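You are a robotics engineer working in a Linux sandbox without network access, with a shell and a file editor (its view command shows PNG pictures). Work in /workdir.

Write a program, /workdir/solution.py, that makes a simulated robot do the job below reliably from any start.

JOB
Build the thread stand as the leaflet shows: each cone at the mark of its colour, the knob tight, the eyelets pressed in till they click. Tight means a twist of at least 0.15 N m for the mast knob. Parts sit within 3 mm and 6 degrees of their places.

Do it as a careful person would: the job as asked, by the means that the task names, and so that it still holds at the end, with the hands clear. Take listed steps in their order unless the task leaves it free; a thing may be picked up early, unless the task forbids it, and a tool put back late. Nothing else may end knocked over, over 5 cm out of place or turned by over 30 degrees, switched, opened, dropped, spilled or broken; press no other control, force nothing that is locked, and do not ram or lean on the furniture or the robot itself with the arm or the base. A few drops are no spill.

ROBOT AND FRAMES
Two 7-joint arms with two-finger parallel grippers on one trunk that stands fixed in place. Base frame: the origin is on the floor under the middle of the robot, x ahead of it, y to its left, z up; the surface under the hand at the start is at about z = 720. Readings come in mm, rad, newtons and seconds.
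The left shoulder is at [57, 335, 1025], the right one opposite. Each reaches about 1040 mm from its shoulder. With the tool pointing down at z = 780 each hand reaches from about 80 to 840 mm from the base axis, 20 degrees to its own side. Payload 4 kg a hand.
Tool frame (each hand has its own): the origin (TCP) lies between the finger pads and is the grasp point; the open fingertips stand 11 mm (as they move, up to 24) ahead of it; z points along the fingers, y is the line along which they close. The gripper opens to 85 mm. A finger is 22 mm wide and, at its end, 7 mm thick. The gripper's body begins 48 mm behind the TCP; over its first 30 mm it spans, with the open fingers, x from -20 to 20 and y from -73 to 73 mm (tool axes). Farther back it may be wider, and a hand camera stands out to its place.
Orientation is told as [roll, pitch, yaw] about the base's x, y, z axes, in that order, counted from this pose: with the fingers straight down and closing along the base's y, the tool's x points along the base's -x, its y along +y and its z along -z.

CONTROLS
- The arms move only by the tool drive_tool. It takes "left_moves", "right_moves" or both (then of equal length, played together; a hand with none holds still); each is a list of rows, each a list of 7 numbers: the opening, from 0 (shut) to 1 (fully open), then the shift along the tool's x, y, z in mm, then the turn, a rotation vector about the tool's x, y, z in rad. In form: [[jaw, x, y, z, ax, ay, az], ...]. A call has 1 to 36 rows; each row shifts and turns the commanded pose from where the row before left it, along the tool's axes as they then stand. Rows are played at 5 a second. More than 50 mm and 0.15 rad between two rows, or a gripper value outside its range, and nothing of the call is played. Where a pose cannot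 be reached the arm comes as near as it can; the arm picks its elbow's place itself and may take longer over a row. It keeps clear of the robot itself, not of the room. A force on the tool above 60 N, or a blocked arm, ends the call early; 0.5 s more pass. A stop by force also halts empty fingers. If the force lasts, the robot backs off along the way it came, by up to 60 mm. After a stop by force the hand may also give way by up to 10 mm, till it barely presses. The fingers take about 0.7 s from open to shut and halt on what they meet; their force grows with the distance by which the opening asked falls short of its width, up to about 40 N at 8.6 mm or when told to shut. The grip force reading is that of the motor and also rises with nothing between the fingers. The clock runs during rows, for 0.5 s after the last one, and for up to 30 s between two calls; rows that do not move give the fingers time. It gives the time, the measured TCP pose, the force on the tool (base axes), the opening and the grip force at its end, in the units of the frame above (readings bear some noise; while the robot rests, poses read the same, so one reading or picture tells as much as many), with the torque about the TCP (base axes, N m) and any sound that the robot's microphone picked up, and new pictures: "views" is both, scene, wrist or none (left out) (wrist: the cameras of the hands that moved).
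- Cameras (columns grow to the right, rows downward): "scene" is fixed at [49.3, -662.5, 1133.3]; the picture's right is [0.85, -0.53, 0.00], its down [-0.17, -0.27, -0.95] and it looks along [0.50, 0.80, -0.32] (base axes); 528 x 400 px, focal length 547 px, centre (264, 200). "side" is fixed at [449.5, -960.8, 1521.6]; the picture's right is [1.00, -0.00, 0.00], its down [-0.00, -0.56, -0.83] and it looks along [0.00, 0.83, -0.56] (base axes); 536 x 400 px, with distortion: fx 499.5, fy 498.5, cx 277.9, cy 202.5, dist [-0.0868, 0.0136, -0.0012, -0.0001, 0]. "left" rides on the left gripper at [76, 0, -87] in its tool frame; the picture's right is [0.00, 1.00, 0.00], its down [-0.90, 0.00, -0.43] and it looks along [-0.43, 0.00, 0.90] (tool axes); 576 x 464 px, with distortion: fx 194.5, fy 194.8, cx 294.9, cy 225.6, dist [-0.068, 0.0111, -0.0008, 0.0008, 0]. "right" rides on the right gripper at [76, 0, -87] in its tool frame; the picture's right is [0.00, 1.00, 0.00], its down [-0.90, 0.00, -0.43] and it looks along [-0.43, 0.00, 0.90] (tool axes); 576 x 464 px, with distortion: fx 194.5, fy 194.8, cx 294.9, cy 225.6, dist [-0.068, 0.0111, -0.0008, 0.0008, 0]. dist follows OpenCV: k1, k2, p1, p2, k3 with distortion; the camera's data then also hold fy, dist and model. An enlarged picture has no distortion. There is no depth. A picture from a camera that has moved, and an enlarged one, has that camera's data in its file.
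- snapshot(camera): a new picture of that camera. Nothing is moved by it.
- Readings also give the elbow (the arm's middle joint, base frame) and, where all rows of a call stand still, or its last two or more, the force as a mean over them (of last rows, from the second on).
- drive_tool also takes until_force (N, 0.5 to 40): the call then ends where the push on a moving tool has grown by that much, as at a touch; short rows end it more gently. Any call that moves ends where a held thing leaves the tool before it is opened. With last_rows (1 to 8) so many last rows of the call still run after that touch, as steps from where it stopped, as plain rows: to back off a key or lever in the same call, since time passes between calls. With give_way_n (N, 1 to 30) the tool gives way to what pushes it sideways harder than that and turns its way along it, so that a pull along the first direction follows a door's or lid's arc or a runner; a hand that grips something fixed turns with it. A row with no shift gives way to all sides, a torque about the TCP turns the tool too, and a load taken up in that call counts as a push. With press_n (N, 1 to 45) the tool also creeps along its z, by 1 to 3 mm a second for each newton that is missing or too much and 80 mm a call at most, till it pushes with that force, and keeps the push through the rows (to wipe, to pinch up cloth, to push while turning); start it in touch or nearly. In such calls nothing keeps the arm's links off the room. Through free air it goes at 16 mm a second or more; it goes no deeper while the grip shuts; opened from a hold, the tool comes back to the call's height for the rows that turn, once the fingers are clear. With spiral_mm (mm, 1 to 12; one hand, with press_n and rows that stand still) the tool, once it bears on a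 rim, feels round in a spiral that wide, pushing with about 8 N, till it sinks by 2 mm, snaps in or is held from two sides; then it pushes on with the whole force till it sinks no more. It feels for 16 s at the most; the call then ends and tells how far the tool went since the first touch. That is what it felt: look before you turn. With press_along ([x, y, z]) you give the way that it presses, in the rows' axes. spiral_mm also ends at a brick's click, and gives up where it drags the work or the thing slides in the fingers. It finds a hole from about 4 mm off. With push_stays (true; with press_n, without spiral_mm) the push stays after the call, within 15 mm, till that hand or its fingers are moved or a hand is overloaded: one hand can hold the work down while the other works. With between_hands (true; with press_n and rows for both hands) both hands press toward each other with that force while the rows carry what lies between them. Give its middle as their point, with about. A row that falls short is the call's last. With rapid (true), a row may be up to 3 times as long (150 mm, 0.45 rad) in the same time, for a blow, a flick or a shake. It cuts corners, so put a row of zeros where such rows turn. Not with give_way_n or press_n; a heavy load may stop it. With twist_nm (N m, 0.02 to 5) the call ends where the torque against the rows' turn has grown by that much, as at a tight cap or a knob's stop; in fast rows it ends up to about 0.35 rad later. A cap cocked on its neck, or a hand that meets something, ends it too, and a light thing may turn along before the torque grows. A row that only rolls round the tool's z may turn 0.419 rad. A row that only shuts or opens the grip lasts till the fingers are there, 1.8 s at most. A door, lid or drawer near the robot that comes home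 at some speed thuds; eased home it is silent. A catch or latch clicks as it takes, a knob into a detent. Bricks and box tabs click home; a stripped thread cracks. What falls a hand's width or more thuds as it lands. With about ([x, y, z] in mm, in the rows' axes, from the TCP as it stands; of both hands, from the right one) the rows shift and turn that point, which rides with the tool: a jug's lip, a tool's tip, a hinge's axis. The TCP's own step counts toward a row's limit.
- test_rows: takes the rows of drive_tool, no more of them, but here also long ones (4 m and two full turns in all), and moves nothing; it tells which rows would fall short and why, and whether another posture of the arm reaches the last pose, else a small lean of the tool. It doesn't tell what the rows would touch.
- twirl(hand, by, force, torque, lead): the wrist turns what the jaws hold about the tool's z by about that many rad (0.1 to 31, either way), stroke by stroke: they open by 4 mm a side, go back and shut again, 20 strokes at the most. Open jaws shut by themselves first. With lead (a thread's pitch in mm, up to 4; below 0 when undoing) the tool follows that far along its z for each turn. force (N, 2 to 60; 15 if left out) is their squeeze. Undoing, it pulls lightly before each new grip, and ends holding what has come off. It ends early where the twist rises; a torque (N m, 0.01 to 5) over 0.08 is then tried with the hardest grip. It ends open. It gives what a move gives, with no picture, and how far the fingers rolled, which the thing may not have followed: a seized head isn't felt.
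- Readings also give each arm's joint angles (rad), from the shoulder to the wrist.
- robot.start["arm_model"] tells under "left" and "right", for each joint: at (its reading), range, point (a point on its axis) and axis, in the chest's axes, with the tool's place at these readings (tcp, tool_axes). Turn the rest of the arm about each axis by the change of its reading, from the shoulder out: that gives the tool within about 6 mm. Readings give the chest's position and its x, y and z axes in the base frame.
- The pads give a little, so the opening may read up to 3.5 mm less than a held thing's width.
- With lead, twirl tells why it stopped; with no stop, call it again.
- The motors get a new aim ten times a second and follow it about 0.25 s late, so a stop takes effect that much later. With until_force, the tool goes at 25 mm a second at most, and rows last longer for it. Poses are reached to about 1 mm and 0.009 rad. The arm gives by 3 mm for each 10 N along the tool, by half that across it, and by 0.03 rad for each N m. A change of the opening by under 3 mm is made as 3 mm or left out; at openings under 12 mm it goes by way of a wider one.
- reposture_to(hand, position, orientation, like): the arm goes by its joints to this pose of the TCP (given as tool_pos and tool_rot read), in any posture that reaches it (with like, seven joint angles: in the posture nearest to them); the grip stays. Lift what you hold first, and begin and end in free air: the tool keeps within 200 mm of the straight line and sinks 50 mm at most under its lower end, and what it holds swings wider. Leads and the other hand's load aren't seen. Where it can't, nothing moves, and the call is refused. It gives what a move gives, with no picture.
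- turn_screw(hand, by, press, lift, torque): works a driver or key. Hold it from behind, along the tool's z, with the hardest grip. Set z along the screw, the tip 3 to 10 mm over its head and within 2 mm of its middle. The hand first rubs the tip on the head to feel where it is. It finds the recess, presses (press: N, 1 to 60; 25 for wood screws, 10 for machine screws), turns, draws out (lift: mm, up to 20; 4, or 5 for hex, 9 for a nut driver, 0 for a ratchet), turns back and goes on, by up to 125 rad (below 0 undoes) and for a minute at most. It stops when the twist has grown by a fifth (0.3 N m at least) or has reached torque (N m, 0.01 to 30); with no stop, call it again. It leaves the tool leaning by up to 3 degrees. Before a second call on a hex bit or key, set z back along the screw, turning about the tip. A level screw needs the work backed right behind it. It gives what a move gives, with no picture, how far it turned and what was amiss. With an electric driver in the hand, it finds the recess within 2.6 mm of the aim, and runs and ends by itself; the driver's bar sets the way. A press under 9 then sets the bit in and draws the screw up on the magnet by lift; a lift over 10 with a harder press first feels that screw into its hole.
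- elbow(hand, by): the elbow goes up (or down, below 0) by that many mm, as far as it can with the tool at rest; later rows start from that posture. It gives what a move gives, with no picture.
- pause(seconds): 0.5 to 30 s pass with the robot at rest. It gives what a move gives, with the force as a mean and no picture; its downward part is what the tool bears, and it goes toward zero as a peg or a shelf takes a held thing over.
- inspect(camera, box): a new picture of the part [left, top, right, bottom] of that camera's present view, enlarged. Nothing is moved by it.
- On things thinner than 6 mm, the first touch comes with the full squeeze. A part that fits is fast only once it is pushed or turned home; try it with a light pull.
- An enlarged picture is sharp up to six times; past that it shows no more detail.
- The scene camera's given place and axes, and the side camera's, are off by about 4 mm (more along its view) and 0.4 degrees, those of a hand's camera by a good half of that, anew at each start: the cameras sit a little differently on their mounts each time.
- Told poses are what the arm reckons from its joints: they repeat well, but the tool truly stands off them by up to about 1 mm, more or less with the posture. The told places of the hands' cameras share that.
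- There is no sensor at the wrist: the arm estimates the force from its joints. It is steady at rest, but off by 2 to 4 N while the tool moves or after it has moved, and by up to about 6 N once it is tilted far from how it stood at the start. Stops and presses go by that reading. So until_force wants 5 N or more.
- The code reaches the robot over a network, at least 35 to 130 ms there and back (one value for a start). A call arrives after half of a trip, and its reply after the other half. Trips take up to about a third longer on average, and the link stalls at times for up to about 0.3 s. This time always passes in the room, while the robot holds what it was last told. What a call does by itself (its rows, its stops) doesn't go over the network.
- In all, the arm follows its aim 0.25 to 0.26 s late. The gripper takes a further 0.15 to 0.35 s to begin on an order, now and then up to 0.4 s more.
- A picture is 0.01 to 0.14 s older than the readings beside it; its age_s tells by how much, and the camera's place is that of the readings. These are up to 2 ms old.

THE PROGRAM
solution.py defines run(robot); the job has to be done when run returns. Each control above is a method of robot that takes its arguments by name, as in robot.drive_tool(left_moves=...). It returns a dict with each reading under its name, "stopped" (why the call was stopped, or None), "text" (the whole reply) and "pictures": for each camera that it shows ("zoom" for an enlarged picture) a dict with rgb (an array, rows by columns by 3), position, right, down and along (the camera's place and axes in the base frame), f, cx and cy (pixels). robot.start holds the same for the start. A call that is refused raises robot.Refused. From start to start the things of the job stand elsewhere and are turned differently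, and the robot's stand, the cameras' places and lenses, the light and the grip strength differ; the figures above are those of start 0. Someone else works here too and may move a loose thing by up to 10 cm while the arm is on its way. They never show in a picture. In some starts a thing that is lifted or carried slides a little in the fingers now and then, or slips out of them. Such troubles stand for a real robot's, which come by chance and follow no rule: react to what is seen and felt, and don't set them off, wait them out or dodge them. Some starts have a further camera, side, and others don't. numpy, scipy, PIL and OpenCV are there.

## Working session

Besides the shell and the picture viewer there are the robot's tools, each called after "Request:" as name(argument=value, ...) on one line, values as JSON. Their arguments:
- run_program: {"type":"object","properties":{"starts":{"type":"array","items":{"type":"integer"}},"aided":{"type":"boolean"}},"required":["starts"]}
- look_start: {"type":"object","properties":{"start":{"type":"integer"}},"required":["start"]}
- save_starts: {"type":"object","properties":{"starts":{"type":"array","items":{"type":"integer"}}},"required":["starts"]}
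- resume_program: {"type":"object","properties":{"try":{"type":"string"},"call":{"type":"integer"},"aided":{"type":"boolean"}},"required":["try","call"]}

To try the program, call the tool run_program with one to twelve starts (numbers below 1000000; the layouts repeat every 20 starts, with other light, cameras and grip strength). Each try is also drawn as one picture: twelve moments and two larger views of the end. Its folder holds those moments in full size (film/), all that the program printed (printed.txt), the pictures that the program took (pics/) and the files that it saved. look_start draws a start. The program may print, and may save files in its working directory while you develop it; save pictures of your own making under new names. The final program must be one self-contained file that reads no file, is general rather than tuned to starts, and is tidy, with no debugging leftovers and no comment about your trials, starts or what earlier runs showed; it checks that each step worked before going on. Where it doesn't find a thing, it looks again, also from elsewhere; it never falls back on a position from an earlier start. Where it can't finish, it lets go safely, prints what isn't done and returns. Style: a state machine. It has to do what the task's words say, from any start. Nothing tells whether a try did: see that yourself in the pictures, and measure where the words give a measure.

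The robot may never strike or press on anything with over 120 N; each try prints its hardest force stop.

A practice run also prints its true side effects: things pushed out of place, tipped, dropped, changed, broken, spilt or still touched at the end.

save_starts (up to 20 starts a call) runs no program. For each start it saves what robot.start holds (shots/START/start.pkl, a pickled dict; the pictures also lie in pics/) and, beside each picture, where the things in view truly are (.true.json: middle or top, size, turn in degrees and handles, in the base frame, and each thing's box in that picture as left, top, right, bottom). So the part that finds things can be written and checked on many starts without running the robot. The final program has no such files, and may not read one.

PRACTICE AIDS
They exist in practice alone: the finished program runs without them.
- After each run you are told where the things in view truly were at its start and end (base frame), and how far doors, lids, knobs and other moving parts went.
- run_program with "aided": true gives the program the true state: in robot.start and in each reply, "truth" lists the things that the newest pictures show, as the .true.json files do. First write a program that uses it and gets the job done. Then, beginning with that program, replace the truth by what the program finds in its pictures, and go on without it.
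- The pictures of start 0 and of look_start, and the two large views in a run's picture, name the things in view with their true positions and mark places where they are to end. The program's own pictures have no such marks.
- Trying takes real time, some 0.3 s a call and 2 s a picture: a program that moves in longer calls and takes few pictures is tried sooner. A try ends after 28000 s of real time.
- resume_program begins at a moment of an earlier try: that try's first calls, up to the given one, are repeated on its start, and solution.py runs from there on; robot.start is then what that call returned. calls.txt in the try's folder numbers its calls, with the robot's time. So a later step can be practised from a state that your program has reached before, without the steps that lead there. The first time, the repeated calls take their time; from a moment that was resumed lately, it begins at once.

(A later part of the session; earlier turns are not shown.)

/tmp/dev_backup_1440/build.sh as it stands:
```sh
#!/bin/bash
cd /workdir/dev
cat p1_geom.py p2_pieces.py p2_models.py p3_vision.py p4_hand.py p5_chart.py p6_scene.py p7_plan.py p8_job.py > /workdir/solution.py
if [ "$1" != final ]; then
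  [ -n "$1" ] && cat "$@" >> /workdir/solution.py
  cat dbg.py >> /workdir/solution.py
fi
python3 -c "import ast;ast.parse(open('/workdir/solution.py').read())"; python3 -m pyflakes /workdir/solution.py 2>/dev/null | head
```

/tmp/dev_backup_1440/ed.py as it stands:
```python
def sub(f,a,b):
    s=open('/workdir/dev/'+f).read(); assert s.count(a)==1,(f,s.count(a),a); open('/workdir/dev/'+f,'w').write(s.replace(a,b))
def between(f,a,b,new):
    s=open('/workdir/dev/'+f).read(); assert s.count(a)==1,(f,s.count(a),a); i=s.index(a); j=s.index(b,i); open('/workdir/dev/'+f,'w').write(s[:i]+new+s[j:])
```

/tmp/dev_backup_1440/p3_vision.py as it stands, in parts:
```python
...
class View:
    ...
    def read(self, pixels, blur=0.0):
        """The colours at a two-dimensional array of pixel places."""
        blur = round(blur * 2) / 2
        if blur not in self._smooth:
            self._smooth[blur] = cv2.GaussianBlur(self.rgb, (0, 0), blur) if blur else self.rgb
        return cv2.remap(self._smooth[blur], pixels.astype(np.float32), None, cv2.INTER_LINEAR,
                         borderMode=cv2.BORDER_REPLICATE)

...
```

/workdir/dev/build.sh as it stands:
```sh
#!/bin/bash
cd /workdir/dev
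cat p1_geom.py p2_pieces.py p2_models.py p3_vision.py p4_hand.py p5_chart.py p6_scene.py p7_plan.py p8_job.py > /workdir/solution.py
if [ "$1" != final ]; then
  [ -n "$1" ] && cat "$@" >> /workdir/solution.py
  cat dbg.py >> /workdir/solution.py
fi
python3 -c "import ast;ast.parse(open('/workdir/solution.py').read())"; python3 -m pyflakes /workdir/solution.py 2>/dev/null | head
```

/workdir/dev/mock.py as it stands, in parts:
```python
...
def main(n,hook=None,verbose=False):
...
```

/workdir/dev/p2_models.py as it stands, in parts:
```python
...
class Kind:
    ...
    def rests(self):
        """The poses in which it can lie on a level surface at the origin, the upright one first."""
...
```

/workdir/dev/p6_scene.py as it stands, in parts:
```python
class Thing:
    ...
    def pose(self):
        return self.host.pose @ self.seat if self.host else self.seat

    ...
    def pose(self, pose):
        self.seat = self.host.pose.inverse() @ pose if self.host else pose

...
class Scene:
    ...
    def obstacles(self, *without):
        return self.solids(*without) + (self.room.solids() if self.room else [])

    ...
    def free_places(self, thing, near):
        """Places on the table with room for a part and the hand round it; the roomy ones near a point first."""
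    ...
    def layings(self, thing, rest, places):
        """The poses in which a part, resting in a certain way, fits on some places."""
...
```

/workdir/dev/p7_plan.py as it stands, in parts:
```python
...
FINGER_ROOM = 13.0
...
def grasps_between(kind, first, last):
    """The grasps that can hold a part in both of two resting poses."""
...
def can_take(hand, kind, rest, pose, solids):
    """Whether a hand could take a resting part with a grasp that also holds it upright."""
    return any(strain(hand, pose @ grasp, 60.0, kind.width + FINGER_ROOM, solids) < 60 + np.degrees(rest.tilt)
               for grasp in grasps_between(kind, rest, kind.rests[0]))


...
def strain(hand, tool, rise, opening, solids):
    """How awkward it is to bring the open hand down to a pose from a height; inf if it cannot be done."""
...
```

```bash
cd /workdir/dev; cat p4_hand.py
```

```text
# ---------------------------------------------------------------- the hands

FULL_OPENING = 85.0
UPPER_ARM, FOREARM, WRIST_LENGTH = 421.0, 315.0, 309.0
SHORTEST_ARM, LONGEST_ARM = 252.0, 728.0
MOST_BEND = deg(112)


def finger_length(opening):
    """How far the fingertips stand ahead of the TCP."""
    return float(np.interp(opening, (0, 12, 28, 40, 54, 70, 85), (24, 24.3, 23.5, 22.4, 20.2, 16.1, 11)))


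@functools.lru_cache
def hand_shape(opening):
    """The pieces of the hand that its camera can see, and points all over it, in the tool's axes."""
    tip, gap = finger_length(opening), opening / 2
    knuckle = 66 + 8 * opening / FULL_OPENING

    def limb(side, *sections):
        return Piece([(a * x, side * y, z) for x, near, far, z in sections for a in (1, -1) for y in (near, far)])

    seen = [Piece(block(42, 70, -80, -48))]
    for side in (1, -1):
        seen += [limb(side, (11, gap, gap + 7.5, tip), (11, gap, gap + 7.5, tip - 38)),
                 limb(side, (7, gap + 7, gap + 9, tip - 3), (9, gap + 5, gap + 15, tip - 38)),
                 limb(side, (15, gap + 2, gap + 28, tip - 37), (20, gap - 1, gap + 30, tip - 50), (20, 6, knuckle, -80))]
    rest = [drum((46, -142), (46, -78))[::4], drum((50, -355), (50, -142))[::4], block(44, 36, -122, -76, 80),
            block(30, 34, -128, -82, -52), block(60, 96, -182, -146, 56)]
    return seen, np.vstack([piece.skin(6.0) for piece in seen] + [Piece(c).skin(14.0) for c in rest])


class Arm:
    """The kinematics of one arm, from the robot's own description."""

    def __init__(self, model, chest, side):
        self.at = np.array(model["at"], float)
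        self.axes = np.array(model["axis"], float) @ chest.R.T
        self.axes /= np.linalg.norm(self.axes, axis=1)[:, None]
        self.points = chest(model["point"])
        self.tool = chest @ Pose(model["tcp"], np.array(model["tool_axes"]).T)
        self.shoulder = vec(*self.points[0][:2], self.points[1][2])
        self.side = side

    def bearing(self, place):
        return float(np.arctan2(place[1] - self.shoulder[1], place[0] - self.shoulder[0]))

    def length(self, tool):
        return np.linalg.norm(tool((0, 0, -WRIST_LENGTH)) - self.shoulder)

    def slack(self, tool):
        """How much farther the arm could stretch or fold, and the wrist bend, than this pose needs."""
        length = self.length(tool)
        along = (tool((0, 0, -WRIST_LENGTH)) - self.shoulder) / length
        upward = (UP - along * along[2]) / np.sqrt(1 - along[2] ** 2)
        cosine = np.clip((length ** 2 + FOREARM ** 2 - UPPER_ARM ** 2) / (2 * length * FOREARM), -1, 1)
        forearm = cosine * along - np.sqrt(1 - cosine ** 2) * upward
        bend = np.arccos(np.clip(forearm @ tool.R[:, 2], -1, 1))
        return min(LONGEST_ARM - length, length - SHORTEST_ARM, (MOST_BEND - bend) * WRIST_LENGTH)

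    def headroom(self, tool):
        """How far the tool can rise from this pose."""
        wrist = tool((0, 0, -WRIST_LENGTH)) - self.shoulder
        return np.sqrt(max((LONGEST_ARM - 1) ** 2 - wrist[:2] @ wrist[:2], 0)) - wrist[2]

    def within_reach(self, tool):
        """The pose, drawn toward the shoulder as far as it has to be."""
        for _ in range(3):
            tool = tool.moved(heading(self.bearing(tool.p)) * min(LONGEST_ARM - 8 - self.length(tool), 0))
        return tool

    def winding(self, tool):
        """The wrist's turn away from the end of its range, from 0 to a full turn."""
        return (self.side * (tool.yaw - self.bearing(tool.p))) % (2 * np.pi)

    def joints_for(self, tool):
        """Joint angles that reach a pose with the elbow up and a little outward."""
        angles = np.array([-self.side * self.bearing(tool.p), 0.7, -0.3, 1.3, 0, 1.2,
                           np.pi - self.winding(tool)])
        for _ in range(60):
            link, points, axes = Pose(), [], []
            for point, axis, change in zip(self.points, self.axes, angles - self.at):
                points.append(link(point))
                axes.append(link.R @ axis)
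                swing = turn(axis * change)
                link = link @ Pose(point - swing @ point, swing)
            reached = link @ self.tool
            miss = np.r_[tool.p - reached.p, 300 * turn_vector(tool.R @ reached.R.T)]
            slope = np.vstack([np.cross(axes, reached.p - points).T, 300 * np.array(axes).T])
            slope[:, 2] = 0
            step = np.linalg.solve(slope.T @ slope + 25 * np.eye(7), slope.T @ miss)
            angles += step / max(1, np.abs(step).max() / 0.3)
            angles[3] = max(angles[3], 0.1)
        angles[6] = np.clip(angles[6], -2.9, 2.9)
        return angles


class Hand:
    """One arm with its gripper and camera.

    aim is the pose that it was last told to take, load the thing in its fingers, and hold
    that thing's pose in the tool's axes.
    """

    def __init__(self, robot, name, readings):
        self.robot, self.name, self.side, self.readings = robot, name, SIDE[name], readings
        chest = Pose(readings["chest position"], np.array(readings["chest axes"]).T)
        self.arm = Arm(robot.start["arm_model"][name], chest, self.side)
        self.rest = Pose.tool((330, self.side * 420, 1060), self.side * deg(90))
        self.aim, self.bias = self.pose, Pose()
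        self.jaw = float(np.clip(self.opening / FULL_OPENING, 0, 1))
        self.still = True
        self.load, self.hold, self.span = None, Pose(), 0.0
        self.lens = Lens(Pose())
        self.wide = View(robot.snapshot(camera=name)["pictures"][name], self.lens)
        self.lens.mount = self.pose.inverse() @ self.wide.told

    def reading(self, what):
        return self.readings[f"{self.name}_{what}"]

    @property
    def pose(self):
        angles = self.reading("tool_rot")
        return Pose(self.reading("tool_pos"), Rotation.from_euler("xyz", angles).as_matrix() @ TOOL_DOWN)

    @property
    def seen(self):
        """The tool's pose among the things as its camera last placed them."""
        return self.pose @ self.bias

    @property
    def opening(self):
        return float(self.reading("width"))

    @property
    def force(self):
        return np.array(self.reading("force"), float)

    @property
    def torque(self):
        return np.array(self.reading("ft_torque"), float)

    @property
    def held(self):
        """The pose of the load."""
        return self.seen @ self.hold

    def note(self, reply):
        self.readings.update(reply)
        self.still = False
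        return reply

    def pause(self, seconds=0.5):
        self.note(self.robot.pause(seconds=seconds))
        self.still = True
        self.mind_load()

    def mind_load(self, stopped=None):
        if self.load and (self.opening < self.span - 6 or "left the tool" in (stopped or "")):
            self.load = None
            raise Dropped("the part left the fingers")

    def play(self, rows, **options):
        """Plays rows of shifts and turns; gives the reason if they were stopped."""
        for first in range(0, len(rows), 36):
            moves = [[self.jaw, *map(float, row)] for row in rows[first:first + 36]]
            reply = self.note(self.robot.drive_tool(**{f"{self.name}_moves": moves}, **options))
            if reply["stopped"]:
                return reply["stopped"]
        return None

    def follow(self, poses, step=45.0, **options):
        """Moves through poses in straight lines; gives the reason if it was stopped."""
        rows, here = [], self.aim
        for there in poses:
            swing, shift = turn_vector(here.R.T @ there.R), there.p - here.p
            most = 0.41 if np.abs(swing[:2]).max() + np.abs(shift @ here.R)[:2].max() < 1e-6 else 0.145
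            count = int(max(1, np.ceil(np.linalg.norm(shift) / step), np.ceil(np.linalg.norm(swing) / most)))
            for k in range(count):
                axes = here.R @ turn(swing * k / count)
                rows.append(np.r_[axes.T @ shift / count, swing / count].round(7))
            here = there
        stopped = self.play(rows, **options)
        self.aim = self.pose if stopped else here
        self.mind_load(stopped)
        return stopped

    def go(self, poses, step=45.0):
        """Moves through free air."""
        if self.follow(poses, step) or self.pose.distance(self.aim) > 10:
            self.aim = self.pose
            raise Trouble(f"the {self.name} hand did not get to its place")

    def shift(self, shift, step=45.0, **options):
        return self.follow([self.aim.moved(shift)], step, **options)

    def rise(self, height):
        self.shift(UP * np.clip(self.arm.headroom(self.aim) + 3, 0, height), 10.0)

    def settle(self, tool, point=(0, 0, 0), within=0.5):
        """Goes a short way to a pose and makes up for what a point of the tool then falls short."""
        for attempt in range(5):
            if not self.still:
                self.pause()
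            if self.pose.distance(self.aim) > 3.5:
                self.aim = self.pose
            here = self.seen
            miss, swing = tool(point) - here(point), np.linalg.norm(turn_vector(here.R.T @ tool.R))
            if np.linalg.norm(miss * (1, 1, 0.5)) < within + 0.08 * attempt and swing < 0.015:
                return
            afar = swing >= 0.015 or np.linalg.norm(miss) > 1.5
            self.go([self.aim @ here.inverse() @ tool if afar else self.aim.moved(0.7 * miss)], 15.0)
        self.pause()

    def open_to(self, opening):
        self.load = None
        self.jaw = float(np.clip(opening / FULL_OPENING, 0, 1))
        self.play([np.zeros(6)])

    def unwind(self, tool):
        """Goes to a pose by the joints, in the working posture."""
        angles = Rotation.from_matrix(tool.R @ TOOL_DOWN).as_euler("xyz")
        self.note(self.robot.reposture_to(hand=self.name, position=tool.p.tolist(), orientation=angles.tolist(),
                                          like=self.arm.joints_for(tool).tolist()))
        self.aim = tool

    def camera_over(self, place, height, yaw):
        """The upright tool pose, as near as the arm reaches, that has the camera over a place."""
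        x, y = place[:2] - Pose.tool((0, 0, 0), yaw)(self.lens.mount.p)[:2]
        return self.arm.within_reach(Pose.tool((max(x, 250), y, height), yaw))

    def view(self, picture):
        view = View(picture, self.lens)
        view.hand_solids = solids_of(hand_shape(round(self.opening))[0], view.tool)
        self.bias = self.pose.inverse() @ view.tool
        return view

    def look(self, points=None, margin=8.0):
        """A picture: the whole view, or enlarged to hold the points and a margin (mm) round them."""
        if not self.still:
            self.pause()
        if points is None:
            return self.view(self.robot.snapshot(camera=self.name)["pictures"][self.name])
        camera = self.pose @ self.lens.mount @ self.lens.error
        around = np.asarray(points, float).reshape(-1, 1, 3) + margin * np.vstack([np.eye(3), -np.eye(3)])
        pixels = self.wide.project(around.reshape(-1, 3), camera)
        size = self.wide.size
        low, high = np.clip(pixels.min(0), 0, size), np.clip(pixels.max(0), 0, size)
        half = size * np.clip(((high - low) / size).max(), 1 / 6, 0.95) / 2
        middle = np.clip((low + high) / 2, half, size - half)
        box = [int(round(v)) for v in (*(middle - half), *(middle + half))]
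        return self.view(self.robot.inspect(camera=self.name, box=box)["pictures"]["zoom"])
```

```bash
cd /workdir/dev; ./build.sh final; cat > /tmp/d10.py <<'EOF'
import sys; sys.argv=['x']
exec(open('/workdir/dev/mock.py').read().split("if __name__")[0])
def hook(job,r,out):
    pt=job.plan_to_table
    def p(step,thing):
        kind=thing.kind
        print('to table',kind.name,thing.pose.p,'base',job.scene.base.pose.p)
        places=job.scene.free_places(thing,thing.middle*(1,0,1)); solids=job.scene.obstacles(thing)
        for pl in places:
            ends=job.scene.layings(thing,kind.rests[0],[pl])
            print(pl,[[round(min([strain(h,e@g,60.0,kind.width+FINGER_ROOM,solids) for g in grasps_between(kind,kind.rests[0],kind.rests[0])]+[999])) for e in ends[:12:2]] for h in job.hands])
        r=pt(step,thing); print(r[0]); 
        raise SystemExit
    job.plan_to_table=p
main(10,hook)
EOF
python3 /tmp/d10.py
```

```text
to table knob [ 759. -221.  720.] base [627.5  70.  720. ]
[ 762.5 -250.   720. ] [[999, 999, 999, 999, 999, 999], [79, 79, 79, 79, 79, 79]]
[ 842.5 -250.   720. ] [[999, 999, 999, 999, 999, 999], [121, 159, 999, 121, 159, 999]]
[462.5  30.  720. ] [[72, 72, 72, 72, 72, 72], [72, 72, 72, 72, 72, 72]]
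[462.5 110.  720. ] [[72, 72, 72, 72, 72, 72], [76, 76, 76, 76, 76, 76]]
[622.5 310.  720. ] [[72, 72, 72, 72, 72, 72], [999, 265, 999, 999, 265, 999]]
[462.5 190.  720. ] [[72, 72, 72, 72, 72, 72], [102, 102, 102, 102, 102, 102]]
[402.5 -10.  720. ] [[72, 72, 72, 72, 72, 72], [72, 72, 72, 72, 72, 72]]
[542.5 290.  720. ] [[72, 72, 72, 72, 72, 72], [999, 174, 999, 999, 174, 999]]
[402.5  70.  720. ] [[72, 72, 72, 72, 72, 72], [72, 72, 72, 72, 72, 72]]
[ 482.5 -250.   720. ] [[143, 143, 143, 143, 143, 143], [72, 72, 72, 72, 72, 72]]
inf
```

```bash
cd /workdir/dev; python3 - <<'EOF'
exec(open('ed.py').read())
sub('p7_plan.py',"""    return any(strain(hand, pose @ grasp, 60.0, kind.width + FINGER_ROOM, solids) < 60 + np.degrees(rest.tilt)
""","""    return any(strain(hand, pose @ grasp, 60.0, kind.width + FINGER_ROOM, solids) < 110 + np.degrees(rest.tilt) / 2
""")
EOF
./build.sh final; (python3 mock.py 0 1 2 3 4 5 6 7 8 9 > /tmp/m1.txt 2>&1 &  python3 mock.py 10 11 12 13 14 15 16 17 18 19 > /tmp/m2.txt 2>&1; wait); cat /tmp/m1.txt /tmp/m2.txt | grep -v "is built"
```

```text
0 padL padL padL[16, 16] conR conL[8, 8] conR[24, 24] yelL redL bluL lowR couR thrL guiL knoR[0, 2] eyeR[0, 4] eyeL[0, 4] eyeL[0, 4] sim 704 calls 384 pics 102 slack 1 cpu 8 [1.6, 'choose']
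1 padR padL padR conR conR conL yelR redL bluL lowR couR thrR guiR[8, 8] knoR[0, 2] eyeR[0, 4] eyeR[0, 4] eyeR[0, 4] sim 706 calls 384 pics 102 slack 1 cpu 8 [1.6, 'choose']
2 padR padL padL[16, 16] conR conR conR[8, 8] yelR redL bluL lowR couR thrR guiL knoR[0, 2] eyeR[0, 4] eyeR[0, 4] eyeR[0, 4] sim 666 calls 380 pics 102 slack 1 cpu 8 [1.5, 'choose']
3 padL padL[16, 16] padL[16, 16] conR conR conL yelL redL bluL lowR couR thrR guiR knoR[0, 2] eyeL[0, 4] eyeR[0, 4] eyeL[0, 4] sim 688 calls 380 pics 102 slack 8 cpu 10 [1.9, 'choose']
4 padR padL padL conR conR conR[16, 16] yelL redL bluL lowR couR thrR guiR knoR[0, 2] eyeR[0, 4] eyeR[0, 4] eyeR[0, 4] sim 696 calls 382 pics 102 slack 23 cpu 9 [1.7, 'choose']
5 padL padR padL[16, 16] conR conR conR yelL redL[24, 24] bluL lowR couR thrR guiL knoR[0, 2] eyeR[0, 4] eyeR[0, 4] eyeL[0, 4] sim 705 calls 384 pics 102 slack 1 cpu 9 [1.7, 'choose']
6 padL padL padL conR conR conL yelL redL bluL lowL couR thrL guiL[8, 8] knoR[8, 10] eyeR[0, 4] eyeL[0, 4] eyeL[0, 4] sim 758 calls 401 pics 102 slack -2 cpu 9 [1.8, 'choose']
7 padL padL[16, 16] padL[16, 16] conR conR conR yelL redL bluL lowR couR thrR guiR[8, 8] knoR[0, 2] eyeR[0, 4] eyeR[0, 4] eyeL[0, 4] sim 660 calls 377 pics 102 slack 15 cpu 9 [1.7, 'choose']
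8 padL padL padL[16, 16] conL conR conR[16, 16] yelL redL bluL lowR couR thrR guiR knoR[0, 2] eyeR[0, 4] eyeR[0, 4] eyeR[0, 4] sim 664 calls 377 pics 102 slack 28 cpu 8 [1.6, 'choose']
9 padL padL padL conL conR conR yelL redL bluL lowR couR thrL guiL knoR[0, 2] eyeR[0, 4] eyeR[0, 4] eyeL[0, 4] sim 678 calls 379 pics 102 slack -0 cpu 9 [1.6, 'choose']
10 padL padL padL conR conR conR[8, 8] yelL redL bluL lowL[8, 8] couR[16, 16] thrL[16, 16] guiL[8, 8] knoRT knoL[8, 10] eyeR[0, 4] eyeR[8, 11] eyeL[0, 4] sim 775 calls 409 pics 105 slack -0 cpu 9 [1.8, 'choose']
11 padR padR padL[16, 16] conR conR conR[8, 8] yelR redL bluL lowR couR thrR guiL knoR[0, 2] eyeR[0, 4] eyeR[0, 4] eyeR[0, 4] sim 679 calls 383 pics 102 slack 2 cpu 9 [1.7, 'choose']
12 padL padL padL[16, 16] conR conL conL yelL redL bluL lowL couL thrL[8, 8] guiL knoR[16, 17] eyeR[0, 4] eyeL[0, 4] eyeL[0, 4] sim 744 calls 409 pics 102 slack -1 cpu 7 [1.6, 'choose']
13 padR padL padL conR conR conR yelR redL bluR lowR couR thrR guiR knoR[0, 2] eyeR[0, 4] eyeR[0, 4] eyeR[0, 4] sim 686 calls 381 pics 102 slack 1 cpu 7 [1.3, 'choose']
14 padL padL padL conL conR conR[8, 8] yelL redL bluL lowR couR thrR guiR knoR[0, 2] eyeR[0, 4] eyeR[0, 4] eyeR[0, 4] sim 668 calls 378 pics 102 slack 29 cpu 8 [1.5, 'choose']
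15 padL padL padL conR conL conL yelL redL bluL lowL[8, 8] couL thrL[16, 16] guiL[8, 8] knoL[8, 10] eyeL[0, 4] eyeL[0, 4] eyeL[0, 4] sim 715 calls 388 pics 102 slack 0 cpu 7 [1.4, 'choose']
16 padL padL padL[16, 16] conR conR conL yelL redL bluL lowR couR thrR guiR knoR[16, 15] eyeR[0, 4] eyeR[0, 4] eyeR[0, 4] sim 740 calls 404 pics 102 slack -2 cpu 8 [1.8, 'choose']
17 padL padL padL[16, 16] conR conR conR[8, 8] yelL redL bluL lowR couR thrR guiL[8, 8] knoR[0, 2] eyeR[0, 4] eyeR[0, 4] eyeR[0, 4] sim 686 calls 381 pics 102 slack 13 cpu 8 [1.7, 'choose']
18 padL padL padL[16, 16] conR conR conR yelL redL bluL lowR couR thrR guiR knoR[0, 2] eyeR[0, 4] eyeR[0, 4] eyeR[0, 4] sim 655 calls 376 pics 102 slack 1 cpu 8 [1.5, 'choose']
19 padL padL padL[16, 16] conR conL conR[8, 8] yelL redL bluL lowR couR thrR guiR knoR[0, 2] eyeR[0, 4] eyeR[0, 4] eyeR[0, 4] sim 681 calls 381 pics 102 slack 26 cpu 9 [1.9, 'choose']
```

```bash
cd /workdir/dev; ./build.sh; cat dbg.py
```

```text
import pickle,traceback,time,re
np.set_printoptions(suppress=True,linewidth=200,precision=2)
STATES='wake find_base calibrate survey choose approach grip carry line_up insert lower try_again fasten run_down tighten press let_go check recover set_down abandon follow_base search review finish report'.split()+globals().get('MORE_STATES',[])
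LOG=[]; TAG=['']; TXT=[]; JOB=[None]; CALLS=[0]; TRUE={}; TROUBLES=[]; T0=time.time()
def say(*a):
    j=JOB[0]; TXT.append(f"[{CALLS[0]} {j.hands[0].readings['time_s'] if j else 0:.0f}s] "+' '.join(str(x) for x in a))
def ps(p): return f"{p.p} yaw {np.degrees(p.yaw):.1f} tilt {np.degrees(p.tilt):.1f}"
_view=Hand.view
def _v(self,picture):
    p=dict(picture); p['rgb']=cv2.imencode('.jpg',p['rgb'],[cv2.IMWRITE_JPEG_QUALITY,96,cv2.IMWRITE_JPEG_SAMPLING_FACTOR,cv2.IMWRITE_JPEG_SAMPLING_FACTOR_444])[1].tobytes()
    LOG.append(dict(tag=TAG[0],hand=self.name,pic=p,mount=(self.lens.mount.p,self.lens.mount.R),err=(self.lens.error.p,self.lens.error.R),width=self.opening,tool=(self.pose.p,self.pose.R),t=self.readings.get('time_s'),call=CALLS[0],fits=[]))
    v=_view(self,picture); v.index=len(LOG)-1; return v
Hand.view=_v
_fit=fit
def fit(views,model,pose,ways,reach=3.0,solids=(),lens=None):
    p,s=_fit(views,model,pose,ways,reach,solids,lens)
    if len(views)<2 or lens or TAG[0].startswith('review') or (views[0].f[0]>500 and TAG[0].startswith('search')):
        n=0
        for v in views:
            e=Edges(v,model,p,solids); n+=len(e.points)
            LOG[v.index]['fits'].append(dict(px=v.project(p(e.points)),start=(pose.p,pose.R),pose=(p.p,p.R),support=s,ways=ways,reach=reach))
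        say(f"  fit v{[v.index for v in views]} sup {s:.2f} n {n} moved {p.p-pose.p} {np.degrees(turn_vector(p.R@pose.R.T)).round(1)}")
    return p,s
_spot=Scene.spot
def _sp(self,chart,kind,poses,*a,**k):
    r=_spot(self,chart,kind,poses,*a,**k)
    if r and r[0][0]>(.5 if kind.name in('base','rack') else .3): say('  spot',kind.name,[f"{m:.2f}@{p.p.round()}t{np.degrees(p.tilt):.0f}" for m,p in r[:4]])
    return r
Scene.spot=_sp
_note=Hand.note
def _n(self,reply):
    if reply['stopped']: say('  STOP',reply['stopped'][:110],'F',reply[self.name+'_force'],'at',reply[self.name+'_tool_pos'])
    for m in re.findall(r'(?im)^.*(?:sound|click|thud|crack|fell short|falls short).*$',reply['text']): say('  HEARD',m[:200])
    return _note(self,reply)
Hand.note=_n
_settle=Hand.settle; _pause=Hand.pause
def _s(self,tool,point=(0,0,0),within=.5):
    E=[]
    def rec():
        c=self.seen.inverse()@tool; E.append(f"{(tool(point)-self.seen(point)).round(1)}{np.linalg.norm(turn_vector(c.R))*1000:.0f}")
    def p(seconds=.5): _pause(self,seconds); rec()
    self.pause=p
    try: _settle(self,tool,point,within)
    finally: del self.pause; E and say('  settle',len(E),E[-1])
def _p(self,seconds=.5):
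    _pause(self,seconds)
    if TAG[0].split(':')[0] in('tighten','press'):
        m=JOB[0].move; say('  F',self.force,'T',self.torque,f"h {m.height:.1f} w {self.opening:.1f}")
Hand.settle=_s; Hand.pause=_p
_go=Hand.go
def _g(self,poses,step=45.0):
    try: _go(self,poses,step)
    except Trouble:
        g=poses[-1]; say('  SHORT at',ps(self.pose),'for',ps(g),'d',round(self.pose.distance(g),1),'J',self.reading('joint angles'),f'slack {self.arm.slack(g):.0f} wind {np.degrees(self.arm.winding(g)):.0f}','lean',g.R[:,2]); raise
Hand.go=_g
_after=Job.after_trouble
def _a(self,t):
    say('TROUBLE',type(t).__name__,str(t)[:200]); TROUBLES.append(f"{CALLS[0]}:{TAG[0]}:{str(t)[:34]}"); return _after(self,t)
Job.after_trouble=_a
SAVED={}; SAVE_AT=('choose','search','review','approach')
def kinds_by_name(job):
    K={k.name:k for k in [PAD,HOLDER,*CONES.values(),LOWER_MAST,COUPLER,UPPER_MAST,KNOB,EYELET,RACK,LEAFLET]}
    K['base']=base_kind(job.colours); K['guide arm']=guide_arm_kind(job.colours); return K
def pr(p): return (p.p.tolist(),p.R.tolist())
def dump(job,name):
    sc=job.scene; T=sc.things; ix=lambda t: T.index(t) if t in T else None
    return dict(call=CALLS[0],state='choose' if name=='approach' else name,colours=job.colours,things=[(t.kind.name,pr(t.seat),ix(t.host)) for t in T],base=ix(sc.base),rack=ix(sc.rack),
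      room=pr(sc.room.pose),steps=[ix(s.thing) for s in job.steps],done=[s.done for s in job.steps],missing=ix(job.missing),
      step=job.steps.index(job.step) if job.step else None,
      hands={h.name:dict(mount=pr(h.lens.mount),err=pr(h.lens.error),aim=pr(h.aim),jaw=h.jaw) for h in job.hands},
      start={k:job.robot.start[k] for k in ('arm_model','chest position','chest axes')})
def restore(job,S):
    sc=job.scene; job.colours=S['colours']; K=kinds_by_name(job); job.uncalibrated=[]
    for n,p,h in S['things']: sc.add(K[n],Pose(*p))
    for t,(n,p,h) in zip(sc.things,S['things']): t.host=None if h is None else sc.things[h]
    sc.base,sc.rack,sc.room=sc.things[S['base']],sc.things[S['rack']],Thing(ROOM,Pose(*S['room']))
    job.steps=leaflet_steps(sc.base,job.colours,K['guide arm'])
    for s,i,d in zip(job.steps,S['steps'],S.get('done') or [i is not None for i in S['steps']]): s.thing=None if i is None else sc.things[i]; s.done=d
    job.missing=None if S.get('missing') is None else sc.things[S['missing']]; job.step=None if S['step'] is None else job.steps[S['step']]
    for h in job.hands:
        d=S['hands'][h.name]; h.lens.mount=Pose(*d['mount']); h.lens.error=Pose(*d['err']); h.jaw=d['jaw']
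        if d['aim']: h.aim=Pose(*d['aim'])
    return getattr(job,globals().get('RESUME_STATE') or S['state'])
RESUME=globals().get('RESUME')
if RESUME: CALLS[0]=RESUME['call']; Job.wake=lambda self: restore(self,RESUME)
def truth(r):
    T=r.get('truth') if isinstance(r,dict) else None
    if isinstance(T,dict): T=T.get('things')
    for t in T or []:
        key=(t['name'],*t['centre'],t.get('tilt'))
        old=TRUE.setdefault(t['name'],[])
        if not any(np.linalg.norm(np.subtract(t['centre'],c))<2.5 for c in old):
            old.append(t['centre'])
            if JOB[0] and JOB[0].steps: say('  TRUE',t['name'],t['centre'],'tilt',t.get('tilt'),'yaw',t.get('yaw'),t.get('foot_top_z'))
class Counted:
    def __init__(s,r): s.r=r; s.start={**(RESUME['start'] if RESUME else {}),**r.start}; s.Refused=r.Refused; truth(r.start)
    def __getattr__(s,n):
        f=getattr(s.r,n)
        def g(**k):
            CALLS[0]+=1; r=f(**k); truth(r); return r
        return g
def flush():
    pickle.dump(SAVED,open('saved.pkl','wb')); open('log.txt','w').write('\n'.join(TXT)+'\n')
def _wrap(name):
    f=getattr(Job,name)
    def g(self,*a,**k):
        JOB[0]=self; TAG[0]=name+(':'+self.step.kind.name if self.step else '')
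        extra=''; m=self.move
        if name in('carry','insert','let_go','fasten','try_again','lower'):
            h=m.hand; extra=f"w {h.opening:.1f} F {h.force} hold {h.hold.p}"
            if name in('let_go','fasten','try_again','lower'): extra+=' inseat '+ps(m.target.inverse()@h.held)
        if name in('run_down','tighten'): extra=f"angle {self.screwing.angle:.2f} in {self.screwing.first:.2f}..{self.screwing.last:.2f} h {self.screwing.height:.2f} T {m.hand.torque} F {m.hand.force} j7 {m.hand.reading('joint angles')[6]}"
        if name=='approach': extra=f"{m.hand.name} {ps(m.thing.pose@m.grasp)} -> {ps(m.target@m.grasp)}"
        if name=='choose' and m is not None: extra='local '+ps(m.thing.seat)
        say(TAG[0],extra)
        if name in SAVE_AT and CALLS[0] not in SAVED: SAVED[CALLS[0]]=dump(self,name)
        t=time.process_time()
        try: return f(self,*a,**k)
        finally:
            if time.process_time()-t>6: say(f'  cpu {time.process_time()-t:.0f}')
    g.__name__=name; setattr(Job,name,g)
for _k in STATES:
    if hasattr(Job,_k): _wrap(_k)
_run=run
def run(robot):
    try: _run(Counted(robot))
    except BaseException as e:
        say(traceback.format_exc()); print('EXC',repr(e)[:200],TAG[0])
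    finally:
        print(f'{time.time()-T0:.0f}s real',TROUBLES[:6],len(TROUBLES))
        pickle.dump(LOG,open('log.pkl','wb')); flush()
```

Request:
run_program(starts=[201,226,252,275])

```text
start 201: the program ran to its end; ended at 1125 s after 683 calls; force stops 0; side effects: none; picture: runs/019_start201/film.png
truly, at the start (base frame, mm): thread stand base middle [588.0, -80.0, 762.0], turned -90.0 degrees; rubber pad middle [353.0, 12.0, 724.0], turned 84.0 degrees; cone holder middle [394.0, -402.0, 740.0], turned -60.0 degrees; blue thread cone middle [552.0, 178.0, 774.0], turned -96.0 degrees; rubber pad middle [503.0, 94.0, 724.0], turned -122.0 degrees; cone holder middle [348.0, -64.0, 740.0], turned 173.0 degrees; red thread cone middle [625.0, 190.0, 774.0], turned -89.0 degrees; rubber pad middle [402.0, 162.0, 724.0], turned -81.0 degrees; cone holder middle [392.0, -303.0, 740.0], turned -111.0 degrees; yellow thread cone middle [619.0, 105.0, 774.0], turned -92.0 degrees; lower mast middle [580.0, -243.0, 787.0], turned -89.0 degrees; mast coupler middle [547.0, -361.0, 752.0], turned -128.0 degrees; threaded mast middle [626.0, -243.0, 798.0], turned -89.0 degrees; guide arm middle [460.0, -76.0, 730.0], turned -91.0 degrees; mast knob middle [651.0, -354.0, 727.0], turned -25.0 degrees; thread eyelet middle [468.0, -244.0, 752.0], turned -89.0 degrees
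truly, at the end (base frame, mm): thread stand base middle [588.0, -80.0, 762.0], turned -90.0 degrees; rubber pad middle [577.0, -2.0, 738.0], turned 85.0 degrees; cone holder middle [577.0, -157.0, 763.0], turned -30.0 degrees; blue thread cone middle [578.0, -1.0, 797.0], turned -112.0 degrees; rubber pad middle [577.0, -158.0, 738.0], turned -152.0 degrees; cone holder middle [577.0, -80.0, 763.0], turned -171.0 degrees; red thread cone middle [577.0, -79.0, 797.0], turned -89.0 degrees; rubber pad middle [578.0, -79.0, 738.0], turned -97.0 degrees; cone holder middle [577.0, -1.0, 763.0], turned -81.0 degrees; yellow thread cone middle [577.0, -157.0, 797.0], turned -77.0 degrees; lower mast middle [631.0, -80.0, 794.0], turned -89.0 degrees; mast coupler middle [630.0, -80.0, 856.0], turned -89.0 degrees; threaded mast middle [627.0, -78.0, 929.0], turned -89.0 degrees; guide arm middle [599.0, -78.0, 977.0], turned -90.0 degrees; mast knob middle [625.0, -77.0, 995.0], turned -33.0 degrees; thread eyelet middle [572.0, -78.0, 976.0], turned 60.0 degrees
The thread stand is built.
1873s real [] 0

start 226: the program ran to its end; ended at 1177 s after 708 calls; force stops 0; side effects: none; picture: runs/019_start226/film.png
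truly, at the start (base frame, mm): thread stand base middle [525.0, 132.0, 762.0], turned -89.0 degrees; rubber pad middle [331.0, 354.0, 724.0], turned 149.0 degrees; cone holder middle [498.0, -202.0, 740.0], turned -18.0 degrees; blue thread cone middle [429.0, 354.0, 774.0], turned -75.0 degrees; rubber pad middle [312.0, 46.0, 724.0], turned 171.0 degrees; cone holder middle [578.0, -151.0, 740.0], turned 176.0 degrees; red thread cone middle [586.0, 388.0, 774.0], turned -98.0 degrees; rubber pad middle [384.0, 265.0, 724.0], turned 163.0 degrees; cone holder middle [332.0, -109.0, 740.0], turned 66.0 degrees; yellow thread cone middle [551.0, 310.0, 774.0], turned -87.0 degrees; lower mast middle [543.0, -42.0, 787.0], turned -91.0 degrees; mast coupler middle [373.0, -213.0, 752.0], turned -41.0 degrees; threaded mast middle [588.0, -43.0, 798.0], turned -91.0 degrees; guide arm middle [404.0, 121.0, 730.0], turned -87.0 degrees; mast knob middle [619.0, -223.0, 727.0], turned -175.0 degrees; thread eyelet middle [431.0, -40.0, 752.0], turned -91.0 degrees
truly, at the end (base frame, mm): thread stand base middle [525.0, 132.0, 762.0], turned -89.0 degrees; rubber pad middle [513.0, 210.0, 738.0], turned 136.0 degrees; cone holder middle [514.0, 133.0, 763.0], turned 12.0 degrees; blue thread cone middle [513.0, 211.0, 797.0], turned -90.0 degrees; rubber pad middle [515.0, 55.0, 738.0], turned -173.0 degrees; cone holder middle [513.0, 210.0, 763.0], turned -153.0 degrees; red thread cone middle [513.0, 132.0, 797.0], turned -128.0 degrees; rubber pad middle [514.0, 132.0, 738.0], turned 148.0 degrees; cone holder middle [516.0, 54.0, 763.0], turned 67.0 degrees; yellow thread cone middle [515.0, 54.0, 797.0], turned -117.0 degrees; lower mast middle [568.0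, 133.0, 794.0], turned -89.0 degrees; mast coupler middle [567.0, 133.0, 856.0], turned 1.0 degrees; threaded mast middle [564.0, 133.0, 929.0], turned -89.0 degrees; guide arm middle [535.0, 132.0, 977.0], turned -90.0 degrees; mast knob middle [561.0, 132.0, 995.0], turned 160.0 degrees; thread eyelet middle [508.0, 54.0, 976.0], turned -90.0 degrees
The thread stand is built.
2003s real ['500:run_down:knob:the right hand did not get to its '] 1

start 252: the program ran to its end; ended at 1205 s after 726 calls; force stops 0; side effects: none; picture: runs/019_start252/film.png
truly, at the start (base frame, mm): thread stand base middle [593.0, 119.0, 762.0], turned -100.0 degrees; rubber pad middle [459.0, 387.0, 724.0], turned -97.0 degrees; cone holder middle [356.0, -68.0, 740.0], turned -147.0 degrees; blue thread cone middle [504.0, 302.0, 774.0], turned -82.0 degrees; rubber pad middle [759.0, 394.0, 724.0], turned 102.0 degrees; cone holder middle [422.0, 7.0, 740.0], turned 116.0 degrees; red thread cone middle [612.0, 391.0, 774.0], turned -96.0 degrees; rubber pad middle [405.0, 304.0, 724.0], turned -110.0 degrees; cone holder middle [584.0, -266.0, 740.0], turned -18.0 degrees; yellow thread cone middle [619.0, 301.0, 774.0], turned -58.0 degrees; lower mast middle [586.0, -84.0, 787.0], turned -92.0 degrees; mast coupler middle [516.0, -191.0, 752.0], turned -52.0 degrees; threaded mast middle [632.0, -86.0, 798.0], turned -92.0 degrees; guide arm middle [403.0, 145.0, 730.0], turned -59.0 degrees; mast knob middle [711.0, -167.0, 727.0], turned 80.0 degrees; thread eyelet middle [474.0, -79.0, 752.0], turned -92.0 degrees
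truly, at the end (base frame, mm): thread stand base middle [593.0, 119.0, 762.0], turned -100.0 degrees; rubber pad middle [583.0, 121.0, 738.0], turned -137.0 degrees; cone holder middle [569.0, 45.0, 763.0], turned -156.0 degrees; blue thread cone middle [596.0, 199.0, 797.0], turned -92.0 degrees; rubber pad middle [596.0, 198.0, 738.0], turned 93.0 degrees; cone holder middle [582.0, 121.0, 763.0], turned 76.0 degrees; red thread cone middle [582.0, 122.0, 797.0], turned -121.0 degrees; rubber pad middle [569.0, 45.0, 738.0], turned -136.0 degrees; yellow thread cone middle [569.0, 45.0, 797.0], turned -83.0 degrees; lower mast middle [635.0, 112.0, 794.0], turned -100.0 degrees; mast coupler middle [634.0, 113.0, 856.0], turned -10.0 degrees; threaded mast middle [631.0, 114.0, 929.0], turned 170.0 degrees; guide arm middle [603.0, 120.0, 977.0], turned -101.0 degrees; mast knob middle [629.0, 115.0, 995.0], turned 56.0 degrees; thread eyelet middle [562.0, 48.0, 977.0], turned -86.0 degrees; thread eyelet middle [576.0, 125.0, 976.0], turned -72.0 degrees
The thread stand is built.
2166s real [] 0

start 275: the program ran to its end; ended at 1155 s after 688 calls; force stops 0; side effects: none; picture: runs/019_start275/film.png
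truly, at the start (base frame, mm): thread stand base middle [653.0, 105.0, 762.0], turned -88.0 degrees; rubber pad middle [499.0, 371.0, 724.0], turned -64.0 degrees; cone holder middle [414.0, 154.0, 740.0], turned 39.0 degrees; blue thread cone middle [601.0, 356.0, 774.0], turned -97.0 degrees; rubber pad middle [535.0, 268.0, 724.0], turned 131.0 degrees; cone holder middle [446.0, -120.0, 740.0], turned 99.0 degrees; red thread cone middle [695.0, 384.0, 774.0], turned 28.0 degrees; rubber pad middle [404.0, 322.0, 724.0], turned 173.0 degrees; cone holder middle [387.0, -132.0, 740.0], turned 62.0 degrees; yellow thread cone middle [700.0, 304.0, 774.0], turned -90.0 degrees; lower mast middle [648.0, -97.0, 787.0], turned -101.0 degrees; mast coupler middle [441.0, -53.0, 752.0], turned 26.0 degrees; threaded mast middle [693.0, -106.0, 798.0], turned -101.0 degrees; guide arm middle [495.0, 122.0, 730.0], turned -91.0 degrees; mast knob middle [564.0, -210.0, 727.0], turned -111.0 degrees; thread eyelet middle [538.0, -75.0, 752.0], turned -101.0 degrees
truly, at the end (base frame, mm): thread stand base middle [653.0, 105.0, 762.0], turned -88.0 degrees; rubber pad middle [639.0, 183.0, 738.0], turned -75.0 degrees; cone holder middle [646.0, 26.0, 763.0], turned 41.0 degrees; blue thread cone middle [640.0, 183.0, 797.0], turned -110.0 degrees; rubber pad middle [642.0, 105.0, 738.0], turned 118.0 degrees; cone holder middle [643.0, 105.0, 763.0], turned 56.0 degrees; red thread cone middle [642.0, 104.0, 797.0], turned 1.0 degrees; rubber pad middle [646.0, 27.0, 738.0], turned 144.0 degrees; cone holder middle [639.0, 183.0, 763.0], turned 110.0 degrees; yellow thread cone middle [646.0, 26.0, 797.0], turned -117.0 degrees; lower mast middle [696.0, 107.0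, 794.0], turned -88.0 degrees; mast coupler middle [695.0, 107.0, 856.0], turned 92.0 degrees; threaded mast middle [692.0, 107.0, 929.0], turned -88.0 degrees; guide arm middle [663.0, 106.0, 977.0], turned -89.0 degrees; mast knob middle [689.0, 106.0, 995.0], turned -102.0 degrees; thread eyelet middle [638.0, 27.0, 975.0], turned -87.0 degrees
The thread stand is built.
2031s real [] 0
```

```bash
cd /workdir; ls runs | tail -5; for s in 201 226 252 275; do echo == $s; grep -E "TROUBLE|SHORT|STOP|HEARD" runs/019_start$s/log.txt | head -20; done; awk -v a=492 -v b=530 '{n=substr($1,2)+0} n>=a&&n<=b' runs/019_start226/log.txt | cut -c1-260
```

```text
018_start3
019_start201
019_start226
019_start252
019_start275
== 201
[245 425s]   STOP stopped in row 32 (right hand): the force on the tool changed by as much as was asked; the commanded pose now  F [-0.3, -1.1, 1.4] at [577.6, -157.9, 818.0]
[302 516s]   STOP stopped in row 32 (left hand): the force on the tool changed by as much as was asked; the commanded pose now l F [-3.6, 1.9, 3.1] at [577.2, -1.8, 817.9]
[355 609s]   STOP stopped in row 20 (right hand): the force on the tool changed by as much as was asked; the commanded pose now  F [-0.7, 0.9, 1.0] at [631.1, -78.3, 881.2]
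[492 883s]   STOP stopped in row 4 (right hand): the torque grew by the amount asked; the commanded pose is now the measured one F [-0.8, 0.3, -1.8] at [625.3, -79.8, 1014.7]
[523 914s]   STOP stopped in row 3 (right hand): the torque grew by the amount asked; the commanded pose is now the measured one F [0.6, -1.2, 0.7] at [624.4, -79.8, 1014.1]
== 226
[159 261s]   STOP stopped in row 32 (right hand): the force on the tool changed by as much as was asked; the commanded pose now  F [0.4, -1.3, 1.9] at [514.9, 54.2, 780.7]
[185 302s]   STOP stopped in row 32 (right hand): the force on the tool changed by as much as was asked; the commanded pose now  F [-0.6, -0.8, 0.0] at [513.6, 132.6, 781.5]
[216 357s]   STOP stopped in row 32 (left hand): the force on the tool changed by as much as was asked; the commanded pose now l F [-1.1, -1.3, 1.3] at [512.7, 210.0, 780.8]
[244 398s]   STOP stopped in row 32 (left hand): the force on the tool changed by as much as was asked; the commanded pose now l F [-0.7, 1.1, 0.0] at [514.4, 53.9, 817.3]
[270 438s]   STOP stopped in row 32 (left hand): the force on the tool changed by as much as was asked; the commanded pose now l F [-1.0, -0.2, 0.6] at [513.3, 132.0, 817.4]
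[298 478s]   STOP stopped in row 32 (left hand): the force on the tool changed by as much as was asked; the commanded pose now l F [-0.3, -0.4, 1.4] at [512.9, 211.3, 817.9]
[500 910s]   SHORT at [ 560.6  136.3 1023.7] yaw -57.2 tilt 172.8 for [ 561.23  130.51 1015.52] yaw -57.3 tilt 172.9 d 10.5 J [0.686, 1.122, -0.408, 0.065, 0.276, 1.906, 1.388] slack 1 wind 100 lean [-0.03  0.12 -0.99]
[500 910s] TROUBLE Trouble the right hand did not get to its place
[524 946s]   STOP stopped in row 6 (left hand): the torque grew by the amount asked; the commanded pose is now the measured one F [-1.0, 1.0, -1.1] at [559.1, 132.9, 1013.7]
[556 978s]   STOP stopped in row 3 (left hand): the torque grew by the amount asked; the commanded pose is now the measured one F [2.0, -2.1, -0.3] at [560.4, 133.9, 1013.8]
== 252
[127 221s]   STOP stopped in row 10 (left hand): the force on the tool changed by as much as was asked; the commanded pose now l F [0.2, 0.6, 1.4] at [593.6, 202.2, 826.4]
[188 330s]   STOP stopped in row 32 (left hand): the force on the tool changed by as much as was asked; the commanded pose now l F [1.7, 0.9, 1.2] at [581.2, 121.6, 780.8]
[217 380s]   STOP stopped in row 32 (right hand): the force on the tool changed by as much as was asked; the commanded pose now  F [1.5, 0.5, 3.1] at [594.2, 197.6, 783.2]
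[244 429s]   STOP stopped in row 32 (left hand): the force on the tool changed by as much as was asked; the commanded pose now l F [1.6, 0.5, -0.1] at [568.4, 44.6, 817.7]
[272 471s]   STOP stopped in row 32 (left hand): the force on the tool changed by as much as was asked; the commanded pose now l F [1.8, 0.4, 0.5] at [581.8, 121.3, 818.2]
[298 509s]   STOP stopped in row 32 (left hand): the force on the tool changed by as much as was asked; the commanded pose now l F [1.3, 0.2, 1.0] at [594.6, 198.4, 818.4]
[453 771s]   STOP stopped in row 4 (right hand): the torque grew by the amount asked; the commanded pose is now the measured one F [0.9, 1.3, 0.9] at [625.6, 109.7, 1023.1]
[526 959s]   STOP stopped in row 5 (right hand): the torque grew by the amount asked; the commanded pose is now the measured one F [2.0, 1.4, 0.6] at [623.9, 105.8, 1025.1]
[561 997s]   STOP stopped in row 13 (right hand): the torque grew by the amount asked; the commanded pose is now the measured on F [2.0, 0.5, 0.5] at [624.6, 111.7, 1016.9]
== 275
[139 241s]   STOP stopped in row 11 (left hand): the force on the tool changed by as much as was asked; the commanded pose now l F [-0.9, -2.3, -0.7] at [639.8, 182.3, 824.0]
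[170 296s]   STOP stopped in row 32 (left hand): the force on the tool changed by as much as was asked; the commanded pose now l F [0.1, -1.0, 1.4] at [645.7, 27.0, 780.9]
[198 339s]   STOP stopped in row 32 (left hand): the force on the tool changed by as much as was asked; the commanded pose now l F [-0.7, -0.4, 0.4] at [642.6, 104.7, 780.6]
[252 424s]   STOP stopped in row 32 (left hand): the force on the tool changed by as much as was asked; the commanded pose now l F [-1.2, -0.2, 0.2] at [645.7, 26.3, 818.6]
[278 467s]   STOP stopped in row 32 (left hand): the force on the tool changed by as much as was asked; the commanded pose now l F [-0.4, -3.7, -0.3] at [642.8, 104.8, 817.9]
[334 555s]   STOP stopped in row 10 (left hand): the force on the tool changed by as much as was asked; the commanded pose now l F [0.7, -2.3, -2.4] at [693.8, 106.3, 884.7]
[364 602s]   STOP stopped in row 20 (left hand): the force on the tool changed by as much as was asked; the commanded pose now l F [0.2, 0.8, 1.3] at [696.4, 107.6, 882.3]
[476 818s]   STOP stopped in row 4 (left hand): the torque grew by the amount asked; the commanded pose is now the measured one F [-2.4, -3.0, 1.8] at [690.3, 105.3, 1023.4]
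[509 923s]   STOP stopped in row 18 (left hand): the torque grew by the amount asked; the commanded pose is now the measured one F [-0.1, -2.4, -1.4] at [687.3, 112.5, 1018.9]
[494 888s] run_down:knob angle -1.40 in 1.35..-1.40 h 0.23 T [-0.09  0.01  0.17] F [ 0.3 -1.1  0.2] j7 -1.377
[498 904s] run_down:knob angle -1.40 in 1.35..-1.40 h -0.21 T [-0.08  0.28  0.22] F [ 0.4 -0.6  1.7] j7 -1.386
[500 910s]   SHORT at [ 560.6  136.3 1023.7] yaw -57.2 tilt 172.8 for [ 561.23  130.51 1015.52] yaw -57.3 tilt 172.9 d 10.5 J [0.686, 1.122, -0.408, 0.065, 0.276, 1.906, 1.388] slack 1 wind 100 lean [-0.03  0.12 -0.99]
[500 910s] TROUBLE Trouble the right hand did not get to its place
[500 910s] recover:knob 
[504 919s] choose:knob local [ 1.13  0.29 26.35] yaw -0.2 tilt 1.6
[504 919s] search:knob 
[507 923s]   fit v[86] sup 0.91 n 264 moved [-0.32  1.08  0.  ] [-0.4  0.6 -0.1]
[508 923s]   fit v[87] sup 0.89 n 179 moved [-0.39 -0.06 -0.46] [0.  0.3 0. ]
[508 923s] choose:knob local [-0.12 -0.05 19.56] yaw 0.0 tilt 1.8
[508 923s] approach:knob left [ 558.85  133.87 1013.82] yaw 60.5 tilt 178.5 -> [ 559.13  133.93 1014.27] yaw 60.5 tilt 178.3
[512 928s]   fit v[88] sup 0.95 n 175 moved [0.87 0.78 0.  ] [0. 0. 0.]
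[513 928s] grip:knob 
[517 934s]   settle 2 [ 0.3 -0.3 -0.3]4
[519 936s] fasten:knob w 26.7 F [-1.  -0.8 -0.2] hold [ 0.07  0.   26.89] inseat [ 0.16  0.9  -0.47] yaw 0.2 tilt 0.3
[519 936s] run_down:knob angle 0.00 in 4.45..-1.05 h -0.47 T [ 0.12 -0.19 -0.08] F [-1.  -0.8 -0.2] j7 1.344
[520 939s] run_down:knob angle -1.05 in 4.45..-1.05 h -0.64 T [ 0.6  -0.27 -0.04] F [ 0.2  0.7 -0.4] j7 2.279
[524 946s]   STOP stopped in row 6 (left hand): the torque grew by the amount asked; the commanded pose is now the measured one F [-1.0, 1.0, -1.1] at [559.1, 132.9, 1013.7]
[524 949s] tighten:knob angle 3.85 in 4.45..-1.05 h -0.73 T [-0.01 -0.33  0.03] F [-1.   1.  -1.1] j7 -1.648
[525 950s]   F [-0.9  1.  -1. ] T [-0.01 -0.38  0.01] h -0.5 w 28.1
[527 952s]   F [-1.1  1.7 -0.7] T [ 0.09 -0.18  0.06] h -0.6 w 28.1
[529 954s]   F [ 0.   0.5 -0.6] T [ 0.06 -0.22  0.16] h -0.6 w 28.1
```

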